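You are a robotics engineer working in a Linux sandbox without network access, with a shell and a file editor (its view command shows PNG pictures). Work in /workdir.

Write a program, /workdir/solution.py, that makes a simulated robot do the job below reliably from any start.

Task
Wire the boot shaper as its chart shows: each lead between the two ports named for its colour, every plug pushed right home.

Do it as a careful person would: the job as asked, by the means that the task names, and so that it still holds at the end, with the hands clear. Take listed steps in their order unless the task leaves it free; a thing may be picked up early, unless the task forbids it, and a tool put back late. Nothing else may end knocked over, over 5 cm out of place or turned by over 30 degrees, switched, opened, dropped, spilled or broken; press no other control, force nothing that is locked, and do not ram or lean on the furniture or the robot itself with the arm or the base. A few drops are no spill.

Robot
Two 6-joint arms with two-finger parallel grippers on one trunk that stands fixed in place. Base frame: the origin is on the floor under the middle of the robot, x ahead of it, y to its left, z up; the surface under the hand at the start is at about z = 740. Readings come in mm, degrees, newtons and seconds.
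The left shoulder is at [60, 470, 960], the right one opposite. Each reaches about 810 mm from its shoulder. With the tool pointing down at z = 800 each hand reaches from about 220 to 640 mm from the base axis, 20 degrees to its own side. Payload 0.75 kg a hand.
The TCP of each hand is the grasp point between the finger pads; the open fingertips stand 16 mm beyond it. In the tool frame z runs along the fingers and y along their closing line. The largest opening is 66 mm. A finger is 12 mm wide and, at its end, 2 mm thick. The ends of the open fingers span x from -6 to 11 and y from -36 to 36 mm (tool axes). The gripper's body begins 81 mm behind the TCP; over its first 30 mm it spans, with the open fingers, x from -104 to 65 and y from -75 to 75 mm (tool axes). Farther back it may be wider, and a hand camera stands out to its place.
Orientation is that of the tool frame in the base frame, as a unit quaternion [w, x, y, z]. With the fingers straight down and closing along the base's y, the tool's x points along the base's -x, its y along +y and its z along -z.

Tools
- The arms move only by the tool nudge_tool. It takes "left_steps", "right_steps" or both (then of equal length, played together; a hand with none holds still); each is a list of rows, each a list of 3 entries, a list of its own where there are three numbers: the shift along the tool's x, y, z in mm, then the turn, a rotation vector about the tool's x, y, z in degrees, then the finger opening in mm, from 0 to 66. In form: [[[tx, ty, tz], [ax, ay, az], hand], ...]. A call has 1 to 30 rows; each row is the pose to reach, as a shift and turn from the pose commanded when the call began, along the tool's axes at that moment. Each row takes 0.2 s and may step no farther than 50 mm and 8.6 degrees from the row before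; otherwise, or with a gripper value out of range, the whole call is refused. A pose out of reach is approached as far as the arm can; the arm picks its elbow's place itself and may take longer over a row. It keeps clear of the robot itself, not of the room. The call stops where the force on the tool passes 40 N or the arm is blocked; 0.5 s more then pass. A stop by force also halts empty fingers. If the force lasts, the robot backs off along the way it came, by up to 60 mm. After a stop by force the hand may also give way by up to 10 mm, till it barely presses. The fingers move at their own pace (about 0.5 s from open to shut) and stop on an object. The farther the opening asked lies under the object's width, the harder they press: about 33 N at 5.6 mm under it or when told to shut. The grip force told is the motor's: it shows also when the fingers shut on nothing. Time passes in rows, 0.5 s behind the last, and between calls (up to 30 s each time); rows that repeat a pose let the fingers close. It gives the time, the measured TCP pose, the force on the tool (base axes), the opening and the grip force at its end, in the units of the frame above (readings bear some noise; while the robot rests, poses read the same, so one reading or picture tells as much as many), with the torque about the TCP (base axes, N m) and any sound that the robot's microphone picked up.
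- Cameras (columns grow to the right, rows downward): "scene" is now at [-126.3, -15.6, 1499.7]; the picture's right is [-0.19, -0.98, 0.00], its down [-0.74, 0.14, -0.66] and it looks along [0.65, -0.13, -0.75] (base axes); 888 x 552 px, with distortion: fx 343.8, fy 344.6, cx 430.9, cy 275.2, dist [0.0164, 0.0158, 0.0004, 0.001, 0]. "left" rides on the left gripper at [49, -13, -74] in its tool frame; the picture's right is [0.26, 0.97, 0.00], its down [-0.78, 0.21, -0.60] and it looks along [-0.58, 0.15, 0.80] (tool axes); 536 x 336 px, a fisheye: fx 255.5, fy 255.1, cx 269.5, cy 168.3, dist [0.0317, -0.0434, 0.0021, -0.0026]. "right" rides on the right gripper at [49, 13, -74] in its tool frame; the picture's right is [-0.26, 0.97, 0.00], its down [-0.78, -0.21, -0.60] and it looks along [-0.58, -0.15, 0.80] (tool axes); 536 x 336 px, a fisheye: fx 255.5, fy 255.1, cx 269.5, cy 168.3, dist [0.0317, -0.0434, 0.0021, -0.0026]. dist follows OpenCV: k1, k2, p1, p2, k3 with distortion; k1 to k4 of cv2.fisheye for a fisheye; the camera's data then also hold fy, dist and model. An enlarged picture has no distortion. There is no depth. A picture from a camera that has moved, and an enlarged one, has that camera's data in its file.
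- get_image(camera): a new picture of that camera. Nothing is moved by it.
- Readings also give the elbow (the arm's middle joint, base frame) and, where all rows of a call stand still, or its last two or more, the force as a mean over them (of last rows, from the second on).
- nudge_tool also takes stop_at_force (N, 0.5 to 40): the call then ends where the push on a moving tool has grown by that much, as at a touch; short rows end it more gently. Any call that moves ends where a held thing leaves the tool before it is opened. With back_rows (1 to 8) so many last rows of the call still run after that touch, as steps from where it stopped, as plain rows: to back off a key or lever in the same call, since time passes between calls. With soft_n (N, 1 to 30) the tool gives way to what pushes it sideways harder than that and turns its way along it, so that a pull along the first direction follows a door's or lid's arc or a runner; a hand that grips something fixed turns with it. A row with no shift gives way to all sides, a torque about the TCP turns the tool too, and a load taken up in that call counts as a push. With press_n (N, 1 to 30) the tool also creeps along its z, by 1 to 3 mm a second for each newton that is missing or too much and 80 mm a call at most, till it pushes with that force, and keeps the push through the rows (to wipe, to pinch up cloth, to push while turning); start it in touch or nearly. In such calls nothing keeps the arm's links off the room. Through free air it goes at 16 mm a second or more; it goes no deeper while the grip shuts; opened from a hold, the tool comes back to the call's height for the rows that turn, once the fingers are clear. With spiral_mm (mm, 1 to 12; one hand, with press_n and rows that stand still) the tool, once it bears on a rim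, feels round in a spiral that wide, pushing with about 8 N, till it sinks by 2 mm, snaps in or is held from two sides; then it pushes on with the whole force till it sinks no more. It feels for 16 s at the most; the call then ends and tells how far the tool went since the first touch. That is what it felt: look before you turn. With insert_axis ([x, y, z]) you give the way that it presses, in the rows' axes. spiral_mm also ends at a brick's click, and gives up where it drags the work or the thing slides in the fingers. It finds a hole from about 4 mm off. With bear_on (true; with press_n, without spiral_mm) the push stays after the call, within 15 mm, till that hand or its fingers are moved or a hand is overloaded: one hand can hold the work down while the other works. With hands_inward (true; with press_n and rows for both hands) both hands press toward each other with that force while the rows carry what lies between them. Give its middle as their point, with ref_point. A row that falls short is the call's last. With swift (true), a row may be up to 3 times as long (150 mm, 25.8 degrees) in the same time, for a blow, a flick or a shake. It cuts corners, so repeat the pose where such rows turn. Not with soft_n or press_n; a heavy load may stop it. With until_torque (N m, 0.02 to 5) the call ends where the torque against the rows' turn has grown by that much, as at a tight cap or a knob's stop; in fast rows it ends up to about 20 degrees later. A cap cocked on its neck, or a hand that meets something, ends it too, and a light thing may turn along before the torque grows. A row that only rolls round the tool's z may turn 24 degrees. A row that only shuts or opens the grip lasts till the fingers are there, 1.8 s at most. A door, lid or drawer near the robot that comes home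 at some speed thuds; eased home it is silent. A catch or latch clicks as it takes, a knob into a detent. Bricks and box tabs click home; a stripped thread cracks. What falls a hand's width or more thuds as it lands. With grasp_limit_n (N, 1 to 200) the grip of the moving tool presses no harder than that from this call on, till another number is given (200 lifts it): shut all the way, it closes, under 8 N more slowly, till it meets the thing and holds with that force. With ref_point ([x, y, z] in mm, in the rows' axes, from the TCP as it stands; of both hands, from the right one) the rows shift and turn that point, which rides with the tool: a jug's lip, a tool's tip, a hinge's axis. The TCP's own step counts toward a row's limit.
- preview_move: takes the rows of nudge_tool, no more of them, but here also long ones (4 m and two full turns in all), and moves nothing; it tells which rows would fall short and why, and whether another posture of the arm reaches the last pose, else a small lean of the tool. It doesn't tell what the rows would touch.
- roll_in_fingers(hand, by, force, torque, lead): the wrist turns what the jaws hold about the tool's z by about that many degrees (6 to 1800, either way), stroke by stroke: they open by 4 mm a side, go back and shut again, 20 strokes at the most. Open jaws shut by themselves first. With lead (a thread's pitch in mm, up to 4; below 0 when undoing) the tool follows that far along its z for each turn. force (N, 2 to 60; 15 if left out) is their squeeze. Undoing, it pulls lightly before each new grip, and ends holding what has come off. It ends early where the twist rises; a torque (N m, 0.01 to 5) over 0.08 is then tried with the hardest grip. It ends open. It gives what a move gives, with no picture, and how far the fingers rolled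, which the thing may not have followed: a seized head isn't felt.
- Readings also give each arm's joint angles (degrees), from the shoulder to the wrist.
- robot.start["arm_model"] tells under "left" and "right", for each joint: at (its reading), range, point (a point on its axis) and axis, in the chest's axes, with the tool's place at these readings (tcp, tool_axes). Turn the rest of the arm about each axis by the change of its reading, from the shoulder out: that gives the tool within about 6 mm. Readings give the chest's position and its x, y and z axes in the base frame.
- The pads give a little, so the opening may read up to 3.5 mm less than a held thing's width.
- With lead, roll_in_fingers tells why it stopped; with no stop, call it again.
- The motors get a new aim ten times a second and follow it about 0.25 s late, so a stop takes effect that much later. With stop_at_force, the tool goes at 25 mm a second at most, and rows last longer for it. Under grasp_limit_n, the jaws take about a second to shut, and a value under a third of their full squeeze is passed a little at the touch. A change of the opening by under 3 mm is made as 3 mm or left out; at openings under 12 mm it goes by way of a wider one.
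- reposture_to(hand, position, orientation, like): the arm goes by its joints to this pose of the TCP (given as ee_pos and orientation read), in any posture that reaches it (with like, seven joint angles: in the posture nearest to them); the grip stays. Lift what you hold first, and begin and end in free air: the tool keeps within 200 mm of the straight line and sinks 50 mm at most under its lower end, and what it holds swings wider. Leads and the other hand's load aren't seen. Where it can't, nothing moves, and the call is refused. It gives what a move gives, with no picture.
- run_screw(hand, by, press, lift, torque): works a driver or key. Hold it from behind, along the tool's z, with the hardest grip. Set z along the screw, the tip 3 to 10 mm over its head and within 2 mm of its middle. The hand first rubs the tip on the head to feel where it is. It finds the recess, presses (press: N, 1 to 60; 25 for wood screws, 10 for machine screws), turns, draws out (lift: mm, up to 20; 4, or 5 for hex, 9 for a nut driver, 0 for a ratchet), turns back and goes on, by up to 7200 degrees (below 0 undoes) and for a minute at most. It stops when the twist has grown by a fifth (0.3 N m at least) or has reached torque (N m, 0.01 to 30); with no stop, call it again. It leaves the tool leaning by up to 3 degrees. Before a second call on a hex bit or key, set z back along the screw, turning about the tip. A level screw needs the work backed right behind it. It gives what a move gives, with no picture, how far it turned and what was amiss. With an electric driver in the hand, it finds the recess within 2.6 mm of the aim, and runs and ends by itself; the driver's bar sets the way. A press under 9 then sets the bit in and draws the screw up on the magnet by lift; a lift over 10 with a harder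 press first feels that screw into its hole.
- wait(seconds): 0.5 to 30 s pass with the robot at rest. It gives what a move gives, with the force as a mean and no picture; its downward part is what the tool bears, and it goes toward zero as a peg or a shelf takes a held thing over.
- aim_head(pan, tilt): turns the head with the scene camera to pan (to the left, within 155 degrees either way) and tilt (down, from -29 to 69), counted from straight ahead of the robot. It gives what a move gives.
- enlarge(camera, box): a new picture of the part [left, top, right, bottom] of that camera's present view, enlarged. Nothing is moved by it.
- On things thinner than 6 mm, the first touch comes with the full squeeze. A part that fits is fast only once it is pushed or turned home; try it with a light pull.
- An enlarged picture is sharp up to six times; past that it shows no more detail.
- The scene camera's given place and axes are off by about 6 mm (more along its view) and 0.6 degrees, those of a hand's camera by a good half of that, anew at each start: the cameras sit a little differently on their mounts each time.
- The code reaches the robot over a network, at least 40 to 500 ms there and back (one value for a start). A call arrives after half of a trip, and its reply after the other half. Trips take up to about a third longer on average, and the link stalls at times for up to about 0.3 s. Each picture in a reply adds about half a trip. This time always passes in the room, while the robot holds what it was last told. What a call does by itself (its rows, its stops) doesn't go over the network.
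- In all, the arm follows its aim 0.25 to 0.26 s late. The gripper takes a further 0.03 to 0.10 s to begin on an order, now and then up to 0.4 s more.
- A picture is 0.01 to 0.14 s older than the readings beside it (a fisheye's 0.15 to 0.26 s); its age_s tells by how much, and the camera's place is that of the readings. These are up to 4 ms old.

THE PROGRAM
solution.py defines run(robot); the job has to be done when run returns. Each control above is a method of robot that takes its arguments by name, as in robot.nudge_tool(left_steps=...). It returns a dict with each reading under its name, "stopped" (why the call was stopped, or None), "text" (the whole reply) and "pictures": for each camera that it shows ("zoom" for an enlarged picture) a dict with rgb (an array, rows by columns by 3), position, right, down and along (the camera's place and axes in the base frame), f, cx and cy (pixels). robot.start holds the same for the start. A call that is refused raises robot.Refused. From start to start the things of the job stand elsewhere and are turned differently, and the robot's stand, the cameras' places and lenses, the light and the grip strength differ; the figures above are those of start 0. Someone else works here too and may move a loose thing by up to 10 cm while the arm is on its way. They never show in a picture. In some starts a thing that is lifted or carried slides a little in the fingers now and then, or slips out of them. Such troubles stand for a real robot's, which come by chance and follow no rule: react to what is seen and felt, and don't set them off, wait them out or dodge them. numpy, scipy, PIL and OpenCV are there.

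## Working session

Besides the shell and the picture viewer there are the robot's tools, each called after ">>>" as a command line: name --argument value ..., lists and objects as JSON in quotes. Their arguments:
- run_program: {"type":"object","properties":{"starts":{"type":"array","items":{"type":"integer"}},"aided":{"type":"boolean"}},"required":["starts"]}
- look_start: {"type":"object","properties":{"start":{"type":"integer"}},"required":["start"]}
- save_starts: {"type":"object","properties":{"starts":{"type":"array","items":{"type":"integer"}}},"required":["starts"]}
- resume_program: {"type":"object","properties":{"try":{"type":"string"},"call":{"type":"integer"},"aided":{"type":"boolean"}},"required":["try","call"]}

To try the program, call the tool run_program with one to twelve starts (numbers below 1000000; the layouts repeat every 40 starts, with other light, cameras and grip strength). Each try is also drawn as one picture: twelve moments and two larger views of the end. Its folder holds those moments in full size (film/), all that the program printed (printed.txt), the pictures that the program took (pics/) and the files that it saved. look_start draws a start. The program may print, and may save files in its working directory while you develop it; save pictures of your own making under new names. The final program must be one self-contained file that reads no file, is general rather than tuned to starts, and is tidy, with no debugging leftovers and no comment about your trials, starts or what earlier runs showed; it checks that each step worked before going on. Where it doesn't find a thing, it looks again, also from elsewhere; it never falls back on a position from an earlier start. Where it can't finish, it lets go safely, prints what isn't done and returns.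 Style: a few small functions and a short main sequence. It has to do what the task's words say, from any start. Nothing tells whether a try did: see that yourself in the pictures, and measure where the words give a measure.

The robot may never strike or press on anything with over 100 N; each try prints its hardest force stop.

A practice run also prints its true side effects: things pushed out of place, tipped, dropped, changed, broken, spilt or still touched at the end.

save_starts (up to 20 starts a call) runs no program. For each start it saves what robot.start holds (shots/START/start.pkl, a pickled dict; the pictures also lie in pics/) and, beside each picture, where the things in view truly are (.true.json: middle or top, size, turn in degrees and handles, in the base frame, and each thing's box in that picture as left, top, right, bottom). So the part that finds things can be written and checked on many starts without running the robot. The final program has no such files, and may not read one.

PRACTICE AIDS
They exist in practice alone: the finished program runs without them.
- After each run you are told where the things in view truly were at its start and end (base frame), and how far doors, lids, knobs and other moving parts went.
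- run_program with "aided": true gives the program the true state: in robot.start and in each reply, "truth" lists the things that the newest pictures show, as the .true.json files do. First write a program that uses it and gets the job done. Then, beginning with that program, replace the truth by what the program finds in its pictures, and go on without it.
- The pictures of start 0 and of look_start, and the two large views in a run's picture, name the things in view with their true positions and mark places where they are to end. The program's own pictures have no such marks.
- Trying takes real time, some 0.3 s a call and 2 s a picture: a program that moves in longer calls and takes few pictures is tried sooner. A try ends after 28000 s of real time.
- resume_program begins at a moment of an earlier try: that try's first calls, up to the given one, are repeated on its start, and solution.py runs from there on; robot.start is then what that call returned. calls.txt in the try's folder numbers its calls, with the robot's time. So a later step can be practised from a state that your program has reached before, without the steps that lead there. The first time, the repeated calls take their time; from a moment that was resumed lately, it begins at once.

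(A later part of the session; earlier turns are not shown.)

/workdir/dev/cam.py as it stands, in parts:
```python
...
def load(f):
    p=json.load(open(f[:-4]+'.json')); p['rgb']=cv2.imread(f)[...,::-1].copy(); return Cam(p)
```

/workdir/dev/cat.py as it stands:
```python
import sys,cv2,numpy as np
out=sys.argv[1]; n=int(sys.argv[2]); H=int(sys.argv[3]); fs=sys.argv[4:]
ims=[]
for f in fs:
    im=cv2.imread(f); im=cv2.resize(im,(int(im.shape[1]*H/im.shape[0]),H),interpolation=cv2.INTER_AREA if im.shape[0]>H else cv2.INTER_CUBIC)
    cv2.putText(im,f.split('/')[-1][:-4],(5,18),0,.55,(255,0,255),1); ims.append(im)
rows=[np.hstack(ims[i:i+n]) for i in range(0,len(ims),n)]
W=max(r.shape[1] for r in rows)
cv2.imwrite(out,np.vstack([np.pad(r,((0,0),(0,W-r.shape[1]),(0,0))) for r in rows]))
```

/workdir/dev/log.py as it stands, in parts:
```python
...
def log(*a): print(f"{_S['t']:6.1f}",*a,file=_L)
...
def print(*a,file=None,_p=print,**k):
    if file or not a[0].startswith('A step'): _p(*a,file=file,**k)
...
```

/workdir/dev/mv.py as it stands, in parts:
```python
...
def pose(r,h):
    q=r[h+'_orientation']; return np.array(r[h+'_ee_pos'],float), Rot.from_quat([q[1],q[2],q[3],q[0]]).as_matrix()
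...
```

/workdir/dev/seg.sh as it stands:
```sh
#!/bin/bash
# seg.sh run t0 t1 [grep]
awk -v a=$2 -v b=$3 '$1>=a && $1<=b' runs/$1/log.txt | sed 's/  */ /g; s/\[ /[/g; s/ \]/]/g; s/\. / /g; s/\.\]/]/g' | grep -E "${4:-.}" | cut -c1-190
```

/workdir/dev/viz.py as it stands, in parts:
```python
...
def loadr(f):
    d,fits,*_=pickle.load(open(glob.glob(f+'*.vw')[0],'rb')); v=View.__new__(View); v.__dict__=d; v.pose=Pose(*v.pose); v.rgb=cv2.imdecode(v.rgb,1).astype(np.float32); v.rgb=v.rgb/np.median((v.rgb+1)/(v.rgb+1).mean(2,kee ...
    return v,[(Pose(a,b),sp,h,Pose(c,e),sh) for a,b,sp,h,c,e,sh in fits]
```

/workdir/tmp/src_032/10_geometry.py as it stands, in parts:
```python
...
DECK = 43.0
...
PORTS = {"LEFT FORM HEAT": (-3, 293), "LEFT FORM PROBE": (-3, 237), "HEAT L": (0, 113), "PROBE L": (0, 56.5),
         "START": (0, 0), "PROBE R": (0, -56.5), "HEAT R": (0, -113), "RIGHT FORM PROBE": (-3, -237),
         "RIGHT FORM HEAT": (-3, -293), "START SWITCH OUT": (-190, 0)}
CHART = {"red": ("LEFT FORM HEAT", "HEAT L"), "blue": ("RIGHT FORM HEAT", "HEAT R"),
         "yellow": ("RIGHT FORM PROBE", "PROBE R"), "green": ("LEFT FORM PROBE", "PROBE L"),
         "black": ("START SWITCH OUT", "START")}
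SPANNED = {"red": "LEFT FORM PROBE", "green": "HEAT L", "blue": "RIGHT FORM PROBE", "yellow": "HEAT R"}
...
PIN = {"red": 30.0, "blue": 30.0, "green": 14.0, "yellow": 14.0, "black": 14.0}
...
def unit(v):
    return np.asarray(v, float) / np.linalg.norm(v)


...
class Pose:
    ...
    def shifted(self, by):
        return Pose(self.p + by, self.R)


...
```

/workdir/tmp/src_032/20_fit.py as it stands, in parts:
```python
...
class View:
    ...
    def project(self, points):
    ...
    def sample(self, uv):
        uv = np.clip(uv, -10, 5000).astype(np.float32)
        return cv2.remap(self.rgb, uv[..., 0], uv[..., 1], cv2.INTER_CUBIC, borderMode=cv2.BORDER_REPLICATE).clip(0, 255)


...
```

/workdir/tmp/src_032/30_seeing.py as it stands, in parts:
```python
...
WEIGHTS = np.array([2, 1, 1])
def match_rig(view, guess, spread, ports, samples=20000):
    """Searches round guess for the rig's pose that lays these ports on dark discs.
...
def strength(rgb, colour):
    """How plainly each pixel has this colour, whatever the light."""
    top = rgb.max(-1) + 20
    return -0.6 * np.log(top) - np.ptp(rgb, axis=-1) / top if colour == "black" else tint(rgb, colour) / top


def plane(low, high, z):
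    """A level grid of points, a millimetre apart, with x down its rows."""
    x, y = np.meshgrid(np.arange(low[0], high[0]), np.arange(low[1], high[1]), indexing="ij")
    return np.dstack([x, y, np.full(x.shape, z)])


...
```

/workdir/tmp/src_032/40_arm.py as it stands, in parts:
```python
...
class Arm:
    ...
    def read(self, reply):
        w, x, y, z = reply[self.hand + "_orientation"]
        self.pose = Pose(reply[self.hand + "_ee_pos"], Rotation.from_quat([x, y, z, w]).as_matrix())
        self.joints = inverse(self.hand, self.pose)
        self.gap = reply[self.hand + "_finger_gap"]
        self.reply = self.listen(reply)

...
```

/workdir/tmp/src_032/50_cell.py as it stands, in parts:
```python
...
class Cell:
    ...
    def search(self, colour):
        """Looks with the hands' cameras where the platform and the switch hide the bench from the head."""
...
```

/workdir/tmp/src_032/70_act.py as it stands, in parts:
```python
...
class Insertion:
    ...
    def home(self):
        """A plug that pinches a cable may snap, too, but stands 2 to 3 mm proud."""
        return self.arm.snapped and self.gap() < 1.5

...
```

View /workdir/tmp/a.png

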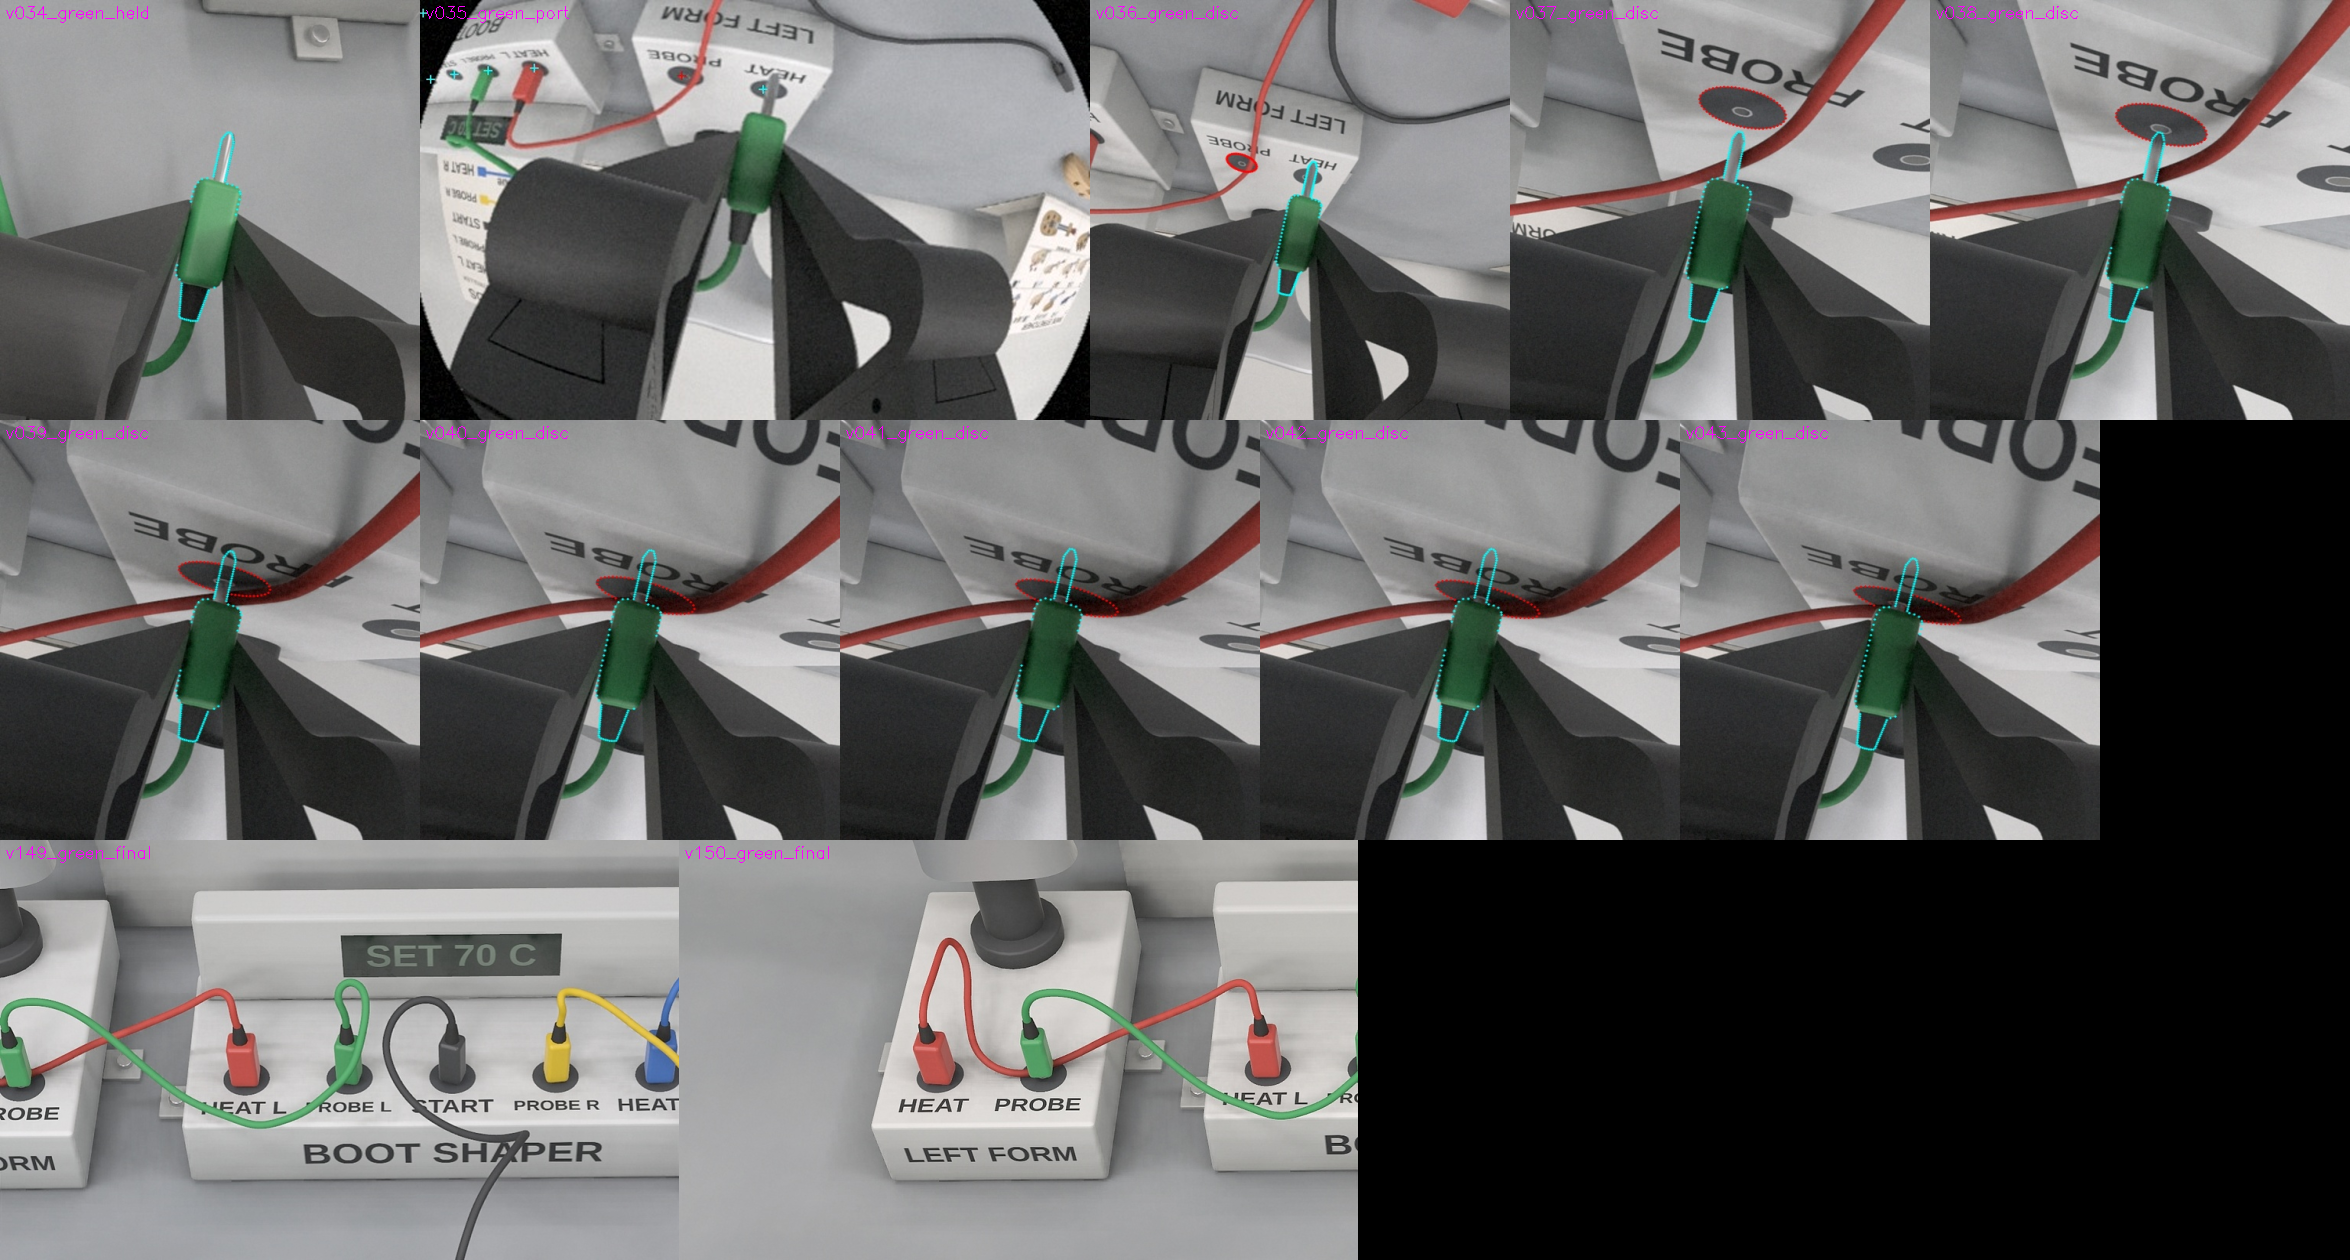

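```bash
cd /workdir && cat > dev/t48.py <<'E'
exec(open('/workdir/dev/viz.py').read())
import re,sys,collections
res=[]
for d in sorted(glob.glob('runs/03[0-9]_*')):
    L=open(d+'/log.txt').read().split('\n'); snapped=False
    for i,l in enumerate(L):
        p=l.split()
        if len(p)<3: continue
        if p[1]=='port': snapped=False
        if 'snap' in l: snapped=True
        if 'pop' in l: snapped=False
        if p[1]=='look':
            tz=re.search(r'tz \[\((\d+), (\d+)',l); g=float(re.search(r' gap (\S+)',l).group(1))
            if not tz: continue
            f=glob.glob(f'{d}/{p[2]}*.vw')[0]; col=f.split('_')[-2]; true=int(tz.group(1))-(789 if PIN[col]>20 else 797)
            if not -1<=true<7 or int(tz.group(2))>10: continue
            dd,fits,*_=pickle.load(open(f,'rb')); cam=dd['pose'][0]
            D=[x for x in fits if len(x[6])==1]; H=max([x for x in fits if len(x[6])==3],key=lambda x:x[6]@WEIGHTS)
            disc=Pose(D[0][4],D[0][5]); plug=Pose(H[4],H[5])
            t=np.linalg.lstsq(np.column_stack([plug.R[:,0],cam-disc.p]),cam-plug.p,rcond=None)[0]
            res.append((d[5:],p[2],col,snapped,true,g,t[0]-14,np.degrees(np.arcsin(unit(cam-disc.p)@disc.R[:,2]))))
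a=np.array([r[4:] for r in res]); print(len(a))
for k,n in((1,'old'),(2,'new')):
    for c in CHART:
        m=np.array([r[2]==c for r in res]); e=a[m,k]-a[m,0]; print(n,c,m.sum(),'mean %.2f sd %.2f'%(e.mean(),e.std()),np.percentile(e,[0,2,98,100]))
for r in res:
    if r[3] and r[0][:3]!='030' and (r[4]>=2 and min(r[5:7])<1.8 or r[4]<=0 and max(r[5:7])>1.2): print(*r[:5],np.round(r[5:],1))
E
python dev/t48.py
```

```text
622
old red 139 mean -0.28 sd 0.55 [-1.7  -1.52  0.5   0.5 ]
old blue 98 mean 0.07 sd 0.31 [-0.8  -0.61  0.61  0.9 ]
old yellow 110 mean -0.13 sd 0.44 [-2.4  -1.46  0.48  0.6 ]
old green 154 mean 0.02 sd 0.63 [-3.8  -2.41  0.99  1.3 ]
old black 121 mean 0.27 sd 0.73 [-1.   -0.66  2.18  2.3 ]
new red 139 mean 0.18 sd 0.41 [-0.77 -0.69  0.9   1.11]
new blue 98 mean 0.35 sd 0.33 [-0.36 -0.34  1.25  1.36]
new yellow 110 mean 0.07 sd 0.35 [-1.17 -0.85  0.74  0.82]
new green 154 mean 0.18 sd 0.63 [-2.57 -1.2   1.36  1.84]
new black 121 mean 0.40 sd 0.62 [-1.02 -0.63  1.96  2.19]
031_start3 v018 blue True 2 [1.6 2.  9.2]
031_start7 v049 green True 3 [ 2.5  0.4 21.6]
032_start26 v043 green True 3 [-0.8  1.8 11.3]
032_start30 v112 black True 0 [ 1.5  1.4 15.5]
032_start32 v117 black True 0 [ 2.3  2.2 15.4]
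032_start32 v118 black True 0 [ 2.3  2.1 15.3]
032_start32 v119 black True 0 [ 2.   1.8 15. ]
032_start32 v120 black True 0 [ 1.7  1.4 14.7]
032_start32 v121 black True 0 [ 1.9  1.6 14.7]
032_start32 v122 black True 0 [ 1.8  1.5 14.6]
032_start32 v136 black True 0 [ 2.3  1.9 14.6]
032_start32 v137 black True 0 [ 2.   1.6 14.1]
032_start32 v138 black True 0 [ 1.9  1.5 14.1]
032_start32 v139 black True 0 [ 1.8  1.5 13.8]
032_start32 v140 black True 0 [ 1.7  1.3 13.8]
032_start32 v141 black True 0 [ 1.6  1.2 13.7]
032_start38 v113 black True 0 [ 2.   2.  15.9]
032_start38 v114 black True 0 [ 1.7  1.4 15.5]
032_start38 v115 black True 0 [ 1.6  1.2 15.3]
```

```bash
cd /workdir && dev/seg.sh 032_start32 940 1040 | sed 's/rot \[[^]]*\]//' | cut -c1-170; python - <<'E'
import cv2,glob,numpy as np
ims=[]
for f in ['032_start32/v112','032_start32/v114','032_start32/v117','032_start32/v136','032_start38/v113','032_start30/v112']:
    im=cv2.imread(glob.glob(f'runs/{f}*.jpg')[0]); h,w=im.shape[:2]; im=cv2.resize(im[int(h*.2):int(h*.85),int(w*.3):int(w*.72)],None,fx=1.6,fy=1.6); ims.append(cv2.resize(im,(360,600)))
cv2.imwrite('tmp/a.png',np.hstack(ims))
E
```

```text
 945.6 look v111 pad [-4.9 0.4 2.7] tilt 56  [100 97 99] disc d [-4.7 1 -1.1] 100 tip [-5.2 2.2] gap 24.8 lean [1 -1] tz [(822, 2)]
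 948.3 look v112 pad [-4.7 0.6 2.4] tilt 56  [98 88 81] disc d [-0.7 0.5 -0.2] 100 tip [0.1 -0.8] gap 15.7 lean [1 0] tz [(813, 1)]
 951.6 move 5 [469.3 40.9 825.9] err [1 -0.9 6.9]  sag [-0.1 -1.5 -0.3 0.1 0.2 -0.2] touch
 954.6 push [0 0 -6] err [0.7 -1 6.8] F [-0.3, -0.6, 2.4] g 11.0
 954.6 look v113 pad [-4.8 0.6 2.8] tilt 56  [100 88 81] disc d [0.3 -0.1 -0.1] 100 tip [1.4 -0.7] gap 12.8 lean [-1 -1] tz [(810, 1)]
 957.2 look v114 pad [-4.5 0.5 2.8] tilt 57  [96 85 86] disc d [0.1 -0.1 0.4] 100 tip [-1.9 -1.1] gap 17.1 lean [1 0] tz [(814, 1)]
 959.7 look v115 pad [-5 0.5 2.2] tilt 56  [94 98 98] disc d [-0.6 -0.1 -0.4] 100 tip [0.9 -0.2] gap 18.0 lean [-1 0] tz [(815, 0)]
 963.4 move 6 [468.1 41.3 825.8] err [-0.2 -0.5 6.6]  sag [0 -1.4 -0.2 0.1 0.2 -0.2] touch
 966.5 push [0 0 -6] err [0.4 0.4 -0.3] F [6.5, -9.4, -3.0] g 11.0
 966.5 look v116 pad [-4.5 0.8 2.4] tilt 56  [98 74 81] disc d [-0.1 0.4 0.3] 100 tip [1.1 0.2] gap 5.9 lean [-1 0] tz [(803, 1)]
 966.5 ENTERED True az 0 q [-60 46 84 79 45 -120]
 971.2 ! heard: snap
 971.2 push [0 -1 -15] err [-0.5 0.6 -2.3] F [2.9, 2.4, -3.3] g 11.0
 972.9 look v117 pad [-2.7 0.8 1.5] tilt 56  [89 0 48] disc d [-0 0.6 -0.4] 100 tip [-0.4 0.2] gap 2.3 lean [-1 0] tz [(797, 1)]
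 978.0 push [0 -1 -21] err [-0.3 0.4 2.9] F [-3.6, 8.6, 1.0] g 11.0
 979.5 look v118 pad [-2.5 0.8 1.5] tilt 56  [89 0 47] disc d [0.1 0 -0] 100 tip [-0.7 0.2] gap 2.3 lean [0 0] tz [(797, 0)]
 985.0 push [0 -1 -25] err [-0.4 0.5 3.5] F [-1.7, 0.2, 2.1] g 11.0
 986.6 look v119 pad [-2.8 0.4 1.1] tilt 57  [80 0 46] disc d [-0.2 -0.1 -0.1] 100 tip [-0.9 0.1] gap 2.0 lean [0 0] tz [(797, 0)]
 990.8 ! stopped in row 11 (left hand): F passed its limit at 40 N 
 990.8 push [0 -1 -29] err [-0.6 0.5 4.1] F [-4.3, 6.1, 2.4] g 11.0
 992.4 look v120 pad [-2.9 0.2 0.7] tilt 56  [80 0 62] disc d [-0 -0.1 0.1] 100 tip [-1.2 0.1] gap 1.7 lean [-1 -1] tz [(797, 0)]
 995.8 ! stopped in row 8 (left hand): F passed its limit at 40 N 
 995.8 push [0 -1 -32] err [-0.5 0.5 4.8] F [-4.0, 4.9, 2.7] g 11.0
 997.4 look v121 pad [-2.4 0.3 1.4] tilt 57  [85 0 54] disc d [0 0 0.3] 100 tip [-1 0.1] gap 1.9 lean [1 -1] tz [(797, 0)]
1000.6 ! stopped in row 7 (left hand): F passed its limit at 40 N 
1000.6 push [0 -1 -32] err [-0.6 0.4 4.8] F [-4.6, 5.1, 3.2] g 11.0
1002.2 look v122 pad [-3 0.2 1.7] tilt 58  [84 0 57] disc d [0.2 -0.2 -0.5] 100 tip [-1.2 0.1] gap 1.8 lean [1 -1] tz [(797, 0)]
1007.5 push [0 0 12] err [0.1 0 1] F [0.0, -4.4, -15.8] g 11.0
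1009.3 look v123 pad [-3.9 0.6 0.4] tilt 56  [95 100 56] disc d [-0.2 0.2 0.2] 100 tip [-1.3 -0] gap 1.9 lean [-1 0] tz [(798, 0)]
1013.4 push [0 0 21] err [1.2 -0.9 5.2] F [-4.8, 1.0, -19.5] g 11.4
1015.3 look v124 pad [-4.4 0.7 2.3] tilt 56  [99 94 81] disc d [0.3 -0.4 0.1] 100 tip [1.5 0.1] gap 7.0 lean [-2 -2] tz [(804, 2)]
1019.5 ! heard: pop
1019.5 push [0 0 25] err [9.1 -12.2 51.5] F [0.4, 1.2, -7.1] g 11.4
1021.1 look v125 pad [-4.8 0.6 2.3] tilt 60  [97 100 98] disc d [0 0 0] 0 tip [11.3 -17.2] gap 58.0 lean [-3 2] tz [(855, 3)]
1024.6 RECOVER Trouble('the plug or the port is not to be seen')
1039.4 grip 0 4 -> 12.2 5.9 [302.3 527 776.1]
```

View /workdir/tmp/a.png

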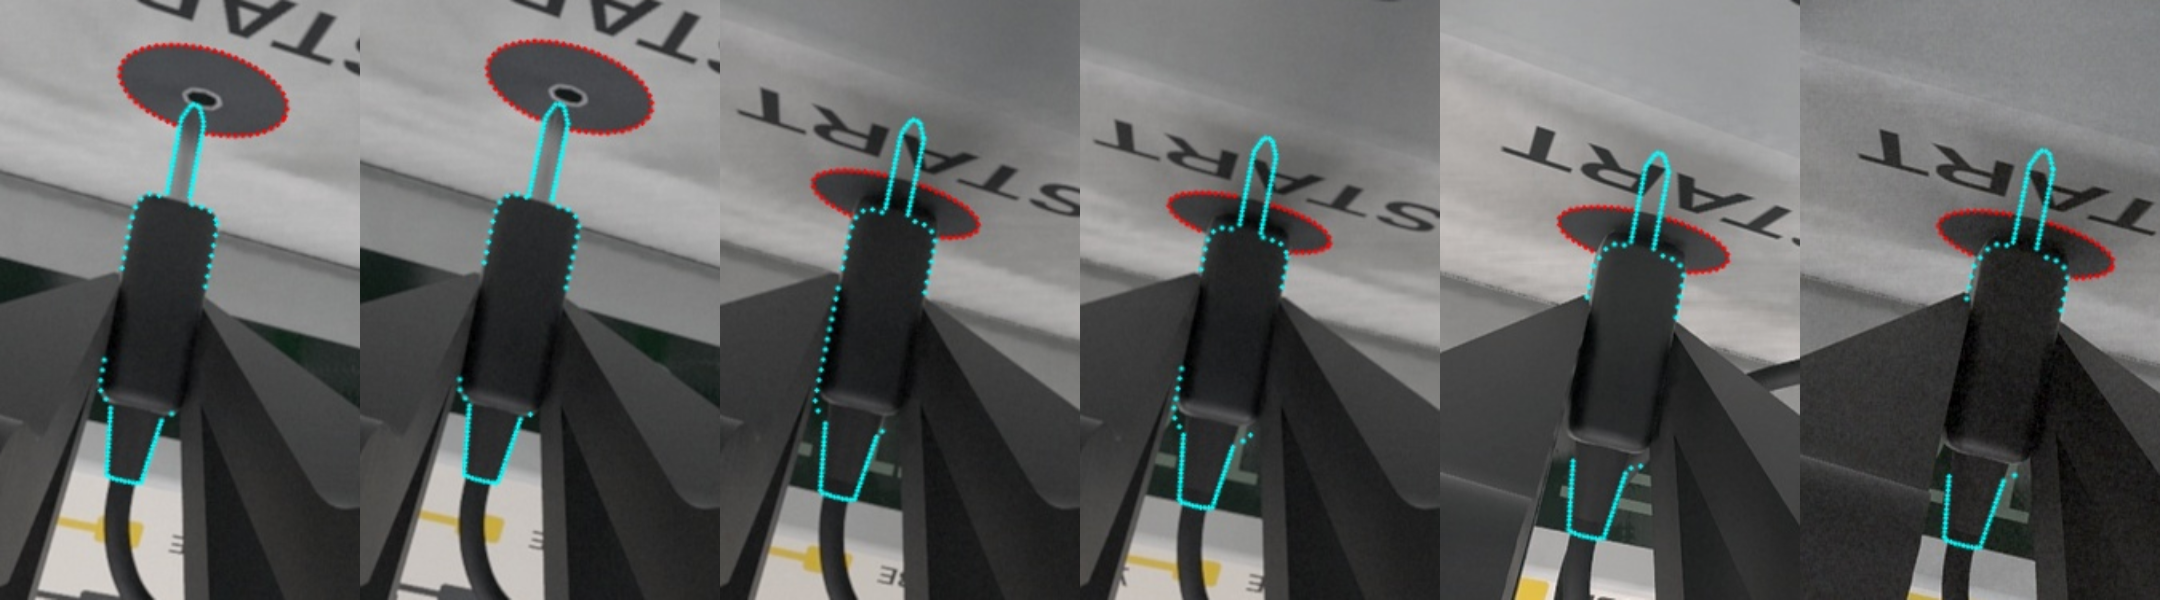

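```bash
cd /workdir && cat > dev/t49.py <<'E'
exec(open('/workdir/dev/viz.py').read())
import re,sys,collections
from multiprocessing import Pool
def job(d):
    out=[]; L=open(d+'/log.txt').read().split('\n'); home=set(); rig=None
    for i,l in enumerate(L):
        p=l.split()
        if len(p)<3: continue
        if p[1]=='INSERTED': home.add(l.split('INSERTED ')[1].split(' True')[0].split(' False')[0])
        if p[1]=='SURVEY':
            v,_=loadr(f'{d}/{p[2]}')
            if rig is None:
                st=pickle.load(open(sorted(glob.glob(d+'/state_*'),key=lambda f:float(f.split('_')[-1][:-4]))[0],'rb')); rig=match_rig(v,Pose(*st[4]),(4,4,0,0,0,1),list(PORTS))[0]; cam=v.pose.p
            R=rig.shifted(v.pose.p-cam)
            plan=next((x for x in L[i:i+14] if 'PLAN' in x),''); goal=next((n for n in PORTS if plan.strip().endswith(' '+n) and not (n=='START' and 0)),None)
            for c in SPANNED:
                n=[q for q in CHART[c] if q in home]
                for port in PORTS:
                    if port in home or port in CHART[c] or not n: continue
                    g=plane((-40,-40),(41,41),DECK+2)+(*PORTS[port],0); s=strength(ndimage.gaussian_filter(v.sample(v.project(R(g))),(1,1,0)),c)>.15
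                    if s.sum()>15:
                        r=np.hypot(*(np.argwhere(s)-40).T); k=np.argsort(r)[5]
                        out.append((d[5:],p[2],c,len(n),n[0],port,port==goal,round(r[k]),tuple((np.argwhere(s)[k]-40).tolist())))
    return out
if __name__=='__main__':
    res=sum(Pool(8).map(job,sorted(glob.glob('runs/03[02]_*'))),[]); pickle.dump(res,open('tmp/t49.pkl','wb'))
    for r in res:
        if r[6] and r[7]<26: print(*r)
E
nproc; time python dev/t49.py
```

```text
2
030_start13 v027 blue 1 HEAT R PROBE R True 4 (0, 4)
030_start13 v070 red 1 HEAT L PROBE L True 1 (1, -1)
030_start15 v013 blue 1 HEAT R RIGHT FORM PROBE True 1 (1, 1)
030_start17 v014 red 1 HEAT L PROBE L True 13 (-5, 12)
030_start19 v028 red 1 HEAT L LEFT FORM PROBE True 7 (3, -6)
030_start19 v081 red 1 HEAT L LEFT FORM PROBE True 14 (5, -13)
030_start19 v118 blue 1 HEAT R RIGHT FORM PROBE True 14 (-2, -14)
030_start23 v026 red 1 HEAT L LEFT FORM PROBE True 2 (0, 2)
030_start24 v053 red 1 HEAT L LEFT FORM PROBE True 4 (-1, -4)
030_start24 v059 red 1 HEAT L LEFT FORM PROBE True 4 (1, -4)
030_start24 v100 blue 1 HEAT R RIGHT FORM PROBE True 1 (1, -1)
030_start24 v124 yellow 1 RIGHT FORM PROBE RIGHT FORM HEAT True 12 (3, 12)
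032_start26 v031 red 1 HEAT L LEFT FORM PROBE True 1 (-1, -1)
032_start27 v074 red 1 HEAT L LEFT FORM PROBE True 1 (1, 1)
032_start28 v027 red 1 HEAT L LEFT FORM PROBE True 1 (1, -1)
032_start30 v027 red 1 HEAT L LEFT FORM PROBE True 19 (-15, -12)
032_start30 v032 red 1 HEAT L LEFT FORM PROBE True 19 (-15, -12)
032_start33 v030 red 1 HEAT L LEFT FORM PROBE True 3 (-1, 3)
032_start33 v070 red 1 HEAT L LEFT FORM PROBE True 6 (5, 4)
032_start34 v064 red 1 HEAT L PROBE L True 16 (-5, 15)
032_start35 v017 red 1 HEAT L PROBE L True 24 (-14, -20)
032_start37 v024 red 1 HEAT L LEFT FORM PROBE True 11 (-9, 7)
032_start37 v031 red 1 HEAT L LEFT FORM PROBE True 11 (-7, 9)
032_start37 v039 red 1 HEAT L LEFT FORM PROBE True 12 (-10, 6)
032_start38 v014 blue 1 HEAT R RIGHT FORM PROBE True 25 (-11, 22)
032_start38 v081 red 1 HEAT L LEFT FORM PROBE True 14 (-1, 14)
real	0m16.697s
user	0m28.308s
sys	0m3.917s
```

```bash
cd /workdir && python - <<'E'
import glob,pickle,re,collections
res=pickle.load(open('tmp/t49.pkl','rb'))
for d in sorted(glob.glob('runs/03[02]_*')):
    L=open(d+'/log.txt').read().split('\n'); order=[]; mates={}
    for l in L:
        if 'INSERTED' in l:
            n=l.split('INSERTED ')[1].split(' True')[0].split(' False')[0]; order.append(n); P=[eval(x) for x in re.findall(r'\[[^]]*\]',l)]
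            P.sort(key=lambda p:-p[2]); mates[n]=(P[1][0]-P[0][0],(P[1][1]-P[0][1])*(1 if n[0]=='L' or n[-2:]==' L' else -1)) if len(P)==2 else None
    s=d[5:]
    for a,b,nb in(('HEAT L','LEFT FORM PROBE','PROBE L'),('HEAT R','RIGHT FORM PROBE','PROBE R')):
        if a in order and b in order:
            first=a if order.index(a)<order.index(b) else b
            m={}
            for r in res:
                if r[0]==s and r[4]==first and r[3]==1: m.setdefault(r[5],r[7])
            print(s,'A' if first==a else 'B',first[:12],'mate',mates[first],m)
E
```

```text
030_start11 A HEAT L mate (-46, 88) {'LEFT FORM PROBE': 41}
030_start11 A HEAT R mate (-140, 237) {}
030_start13 A HEAT R mate (-38, 57) {'START': 31, 'PROBE R': 6}
030_start14 A HEAT L mate (-128, -26) {}
030_start14 A HEAT R mate (-129, -60) {'START': 34, 'PROBE R': 16}
030_start15 A HEAT L mate (-167, -51) {'PROBE L': 54, 'START': 5}
030_start15 A HEAT R mate (-133, 13) {'RIGHT FORM PROBE': 1}
030_start16 A HEAT L mate (-96, 13) {}
030_start16 A HEAT R mate (-106, -25) {'RIGHT FORM PROBE': 33}
030_start17 A HEAT L mate (-237, -24) {'PROBE L': 13, 'START SWITCH OUT': 39}
030_start17 A HEAT R mate (-140, -20) {}
030_start19 A HEAT L mate (-119, 175) {'LEFT FORM PROBE': 6}
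030_start19 A HEAT R mate (-80, 207) {'RIGHT FORM PROBE': 14}
030_start20 A HEAT L mate (-102, 224) {}
030_start20 A HEAT R mate (-122, 6) {'PROBE R': 44}
030_start21 A HEAT L mate (-126, -73) {'START SWITCH OUT': 42}
030_start21 A HEAT R mate (-85, 211) {}
030_start23 A HEAT L mate (-45, 250) {'LEFT FORM PROBE': 2}
030_start23 A HEAT R mate (-134, 1) {}
030_start24 A HEAT L mate (-132, 46) {'LEFT FORM PROBE': 4}
030_start24 A HEAT R mate (-77, 16) {'RIGHT FORM PROBE': 1}
030_start25 A HEAT L mate (-117, -22) {}
030_start25 A HEAT R mate (-62, -6) {}
032_start26 A HEAT L mate (-120, 228) {'LEFT FORM PROBE': 1}
032_start26 A HEAT R mate (-150, -25) {}
032_start27 A HEAT L mate (-127, -2) {'LEFT FORM PROBE': 1}
032_start27 A HEAT R mate (-156, -45) {'START': 10, 'PROBE R': 41}
032_start28 A HEAT L mate (-154, 216) {'LEFT FORM PROBE': 1}
032_start28 A HEAT R mate (-158, -46) {'START': 17, 'PROBE R': 35}
032_start29 A HEAT L mate (-141, -26) {}
032_start29 A HEAT R mate (-67, -246) {'PROBE R': 28}
032_start30 A HEAT L mate (-160, 12) {'LEFT FORM PROBE': 19}
032_start30 A HEAT R mate (-119, -16) {}
032_start32 A HEAT L mate (-148, 182) {}
032_start32 B RIGHT FORM P mate (-191, -64) {'HEAT R': 37}
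032_start33 A HEAT L mate (-170, 218) {'LEFT FORM PROBE': 3}
032_start33 A HEAT R mate (-167, -30) {'PROBE R': 46}
032_start34 A HEAT L mate (-122, 90) {'PROBE L': 16}
032_start34 A HEAT R mate (-121, 31) {'PROBE R': 4}
032_start35 A HEAT L mate (-150, -24) {'PROBE L': 24, 'START': 26}
032_start35 A HEAT R mate (-39, 38) {'RIGHT FORM PROBE': 28}
032_start37 A HEAT L mate (-84, 210) {'LEFT FORM PROBE': 11}
032_start37 A HEAT R mate (-68, 2) {'RIGHT FORM PROBE': 35}
032_start38 A HEAT L mate (-87, 211) {'LEFT FORM PROBE': 14}
032_start38 A HEAT R mate (-74, 51) {'RIGHT FORM PROBE': 25}
032_start39 A HEAT L mate (-20, 42) {}
032_start39 A HEAT R mate (-142, -27) {}
```

```bash
cd /workdir && dev/seg.sh 032_start34 620 1060 'PLAN|SURVEY|held|grip|down|TROUBLE|sight|look|!' | sed 's/disc d.*tip/tip/' | cut -c1-150 | head -64; python dev/cat.py tmp/a.png 6 330 $(ls runs/032_start34/v{088,090,091,092,093,095,096,098,099,100,101,102,104,105,107,110,112,113}*.jpg)
```

```text
 622.9 SURVEY v088 red (422,159,748 y-156 p0) | true [532, 62, 789]t1 [410, 152, 748]t90
 622.9 PLAN left (422,159,748 y-156 p0) t90/0 c13 -> (405,244,748 y82 p10) LEFT FORM HEAT
 632.0 sight v089 (410,137,745 y-160 p-22) d [-11.3 -21.5 -2.3] [94 95 99]
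 635.3 sight v090 (411,145,748 y-158 p4) d [0.8 7.5 2.5] [100 96 98]
 643.9 down [417.3 147.2 759.1] err [0.8 -0.3 0.4] F [-3.2, 3.2, 12.5] dt 5.8 g 32.0
 645.5 grip 0 200 -> 13.9 32.7 [417.8 146.5 758.6]
 656.9 grip 0 4 -> 14.6 5.7 [390.7 197.1 771]
 664.4 down [394.3 225.6 747.9] err [1.5 8.3 -7.3] F [-3.4, 4.1, 5.2] dt 7.5 g 14.6
 665.7 grip 0 200 -> 13.8 33.7 [394.3 225.6 747.9]
 667.5 held v091 False pad [0 -0.6 -0.4] tilt 79 rot [0 -24 -1] [100 98 100] gap 13.8
 675.1 grip 0 4 -> 14.6 5.7 [392.4 198.3 774.4]
 682.8 down [393.4 223.4 747.1] err [0.6 6.1 -8.1] F [-9.3, 7.1, 9.5] dt 7.7 g 14.6
 684.1 grip 0 200 -> 13.8 32.7 [393.4 223.3 747.1]
 685.9 held v092 False pad [-0.1 -0.8 -0.4] tilt 79 rot [0 -24 -1] [100 98 100] gap 13.8
 692.2 grip 0 4 -> 14.6 5.9 [401.7 213 772.3]
 699.8 down [405.2 239.3 747.1] err [1.9 8 -8.1] F [-1.4, 0.0, 6.0] dt 7.6 g 14.6
 701.4 grip 28 200 -> 27.5 0.0 [404.7 239.8 747.5]
 703.5 TROUBLE Trouble('the plug lies askew in the fingers')
 710.6 SURVEY v093 red (425,255,748 y96 p0) | true [532, 62, 789]t0 [417, 258, 754]t106
 710.6 PLAN left (425,255,748 y96 p0) t55/0 c0 -> LEFT FORM HEAT
 720.2 sight v094 (401,236,732 y104 p7) d [-24.7 -19.1 -15.9] [100 97 69]
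 723.5 sight v095 (400,243,732 y107 p7) d [-0.5 7.8 0.2] [100 95 100]
 730.9 down [401.9 232.9 741.9] err [0.7 0.3 0.8] F [-9.3, 8.5, 7.7] dt 4.4 g 33.0
 732.5 grip 0 200 -> 14.1 33.1 [402.4 232.3 741.6]
 734.2 held v096 True pad [-3.6 -1 0.4] tilt 67 rot [-1 -11 -3] [100 100 100] gap 13.9
 753.6 look v100 pad [-4 1.5 -0.3] tilt 69 rot [-2 -14 -2] [77 84 100] tip [-127.2 38.7] gap 55.3 lean [25 10] tz []
 760.0 look v101 pad [-3.7 0.3 -1] tilt 69 rot [-2 -14 -2] [94 83 92] tip [-32.8 -0.9] gap 47.3 lean [0 -1] tz [(862, 9)]
 772.6 grip 0 4 -> 14.6 5.7 [426 230 772.7]
 782.6 down [424.6 255.7 741] err [-1.8 11.8 -15.8] F [-5.9, 4.7, 5.8] dt 10.0 g 14.6
 784.1 grip 28 200 -> 27.2 0.1 [426.1 255.8 741.4]
 786.3 TROUBLE Trouble('the plug or the port is not to be seen')
 793.4 SURVEY v102 red (438,266,748 y138 p0) | true [532, 62, 789]t0 [429, 269, 747]t90
 793.4 PLAN left (438,266,748 y138 p0) t90/0 c0 -> (404,212,748 y72 p10) LEFT FORM HEAT
 802.3 sight v103 (431,243,748 y135 p-5) d [-6.9 -22.6 0.5] [100 61 85]
 805.5 sight v104 (431,251,745 y137 p-5) d [-0.5 7.8 -3.1] [100 66 99]
 812.7 down [436.2 247.3 758.2] err [0.9 0.7 2.3] F [-1.1, 0.7, 8.7] dt 4.3 g 27.7
 814.2 grip 0 200 -> 13.9 32.8 [438.2 249.9 758.5]
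 824.4 grip 0 4 -> 14.6 5.4 [387.9 166.4 769.1]
 830.5 down [394 191.8 748.4] err [1.1 5.9 -6.8] F [-5.5, 9.2, 3.3] dt 6.1 g 14.6
 831.8 grip 0 200 -> 13.8 32.4 [393.7 191.9 749.4]
 833.6 held v105 False pad [-6.1 -0.8 1.6] tilt 79 rot [0 -24 0] [100 98 100] gap 13.8
 841.2 grip 0 4 -> 14.6 5.7 [389.4 167.4 771.6]
 848.7 down [397.8 194.2 747.4] err [4.9 8.3 -7.8] F [-4.7, 8.3, 5.1] dt 7.5 g 14.6
 850.1 grip 0 200 -> 13.8 32.8 [397.4 194.5 747.7]
 851.8 held v106 False pad [-5.8 -0.7 1.5] tilt 79 rot [-1 -24 0] [100 98 100] gap 13.8
 858.2 grip 0 4 -> 14.6 5.9 [395.6 183 773.1]
 865.7 down [403.3 208 747.1] err [2.9 7.3 -8.1] F [-6.3, 5.2, 6.8] dt 7.5 g 14.6
 867.0 grip 28 200 -> 27.5 0.0 [403.3 208 747.5]
 869.1 TROUBLE Trouble('the plug lies askew in the fingers')
 876.6 SURVEY v107 red (419,232,748 y126 p0) | true [532, 62, 789]t0 [411, 238, 749]t93
 876.6 PLAN left (419,232,748 y126 p0) t55/0 c26 -> LEFT FORM HEAT
 886.4 sight v108 (397,216,730 y124 p-3) d [-22.4 -16.8 -17.9] [100 95 99]
 889.6 sight v109 (398,224,730 y126 p-0) d [1.2 8.2 0.4] [100 98 99]
 898.2 down [402 212.8 742.8] err [1.4 -0.7 3.5] F [-10.0, 9.1, 10.0] dt 5.8 g 38.8
 899.7 grip 0 200 -> 13.9 33.0 [400.6 212.7 741.5]
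 901.7 held v110 True pad [-14.7 -0.8 -1.4] tilt 61 rot [1 -6 -1] [100 100 100] gap 13.9
 910.0 look v112 pad [-15.4 0.7 -1.5] tilt 64 rot [1 -9 -1] [97 73 100] tip [-87.3 28] gap 69.0 lean [15 -4] tz [(856, 15)]
 915.7 look v113 pad [-14.6 -0.3 -1.9] tilt 63 rot [1 -8 -1] [100 100 91] tip [-9.8 1.5] gap 42.5 lean [-1 -1] tz [(831, 3)]
 928.8 grip 0 4 -> 14.6 5.6 [423.8 208.6 774.2]
 937.6 down [418.4 232 741.1] err [-3.5 10 -15.7] F [-5.4, 4.6, 3.1] dt 8.8 g 14.6
 939.1 grip 28 200 -> 27.4 0.0 [419.4 232.7 741.5]
 941.3 TROUBLE Trouble('the plug or the port is not to be seen')
 948.5 SURVEY v114 red (429,250,748 y144 p0) | true [532, 62, 789]t0 [420, 257, 747]t90
 948.5 PLAN left (429,250,748 y144 p0) t90/0 c0 -> (403,206,748 y72 p10) LEFT FORM HEAT
```

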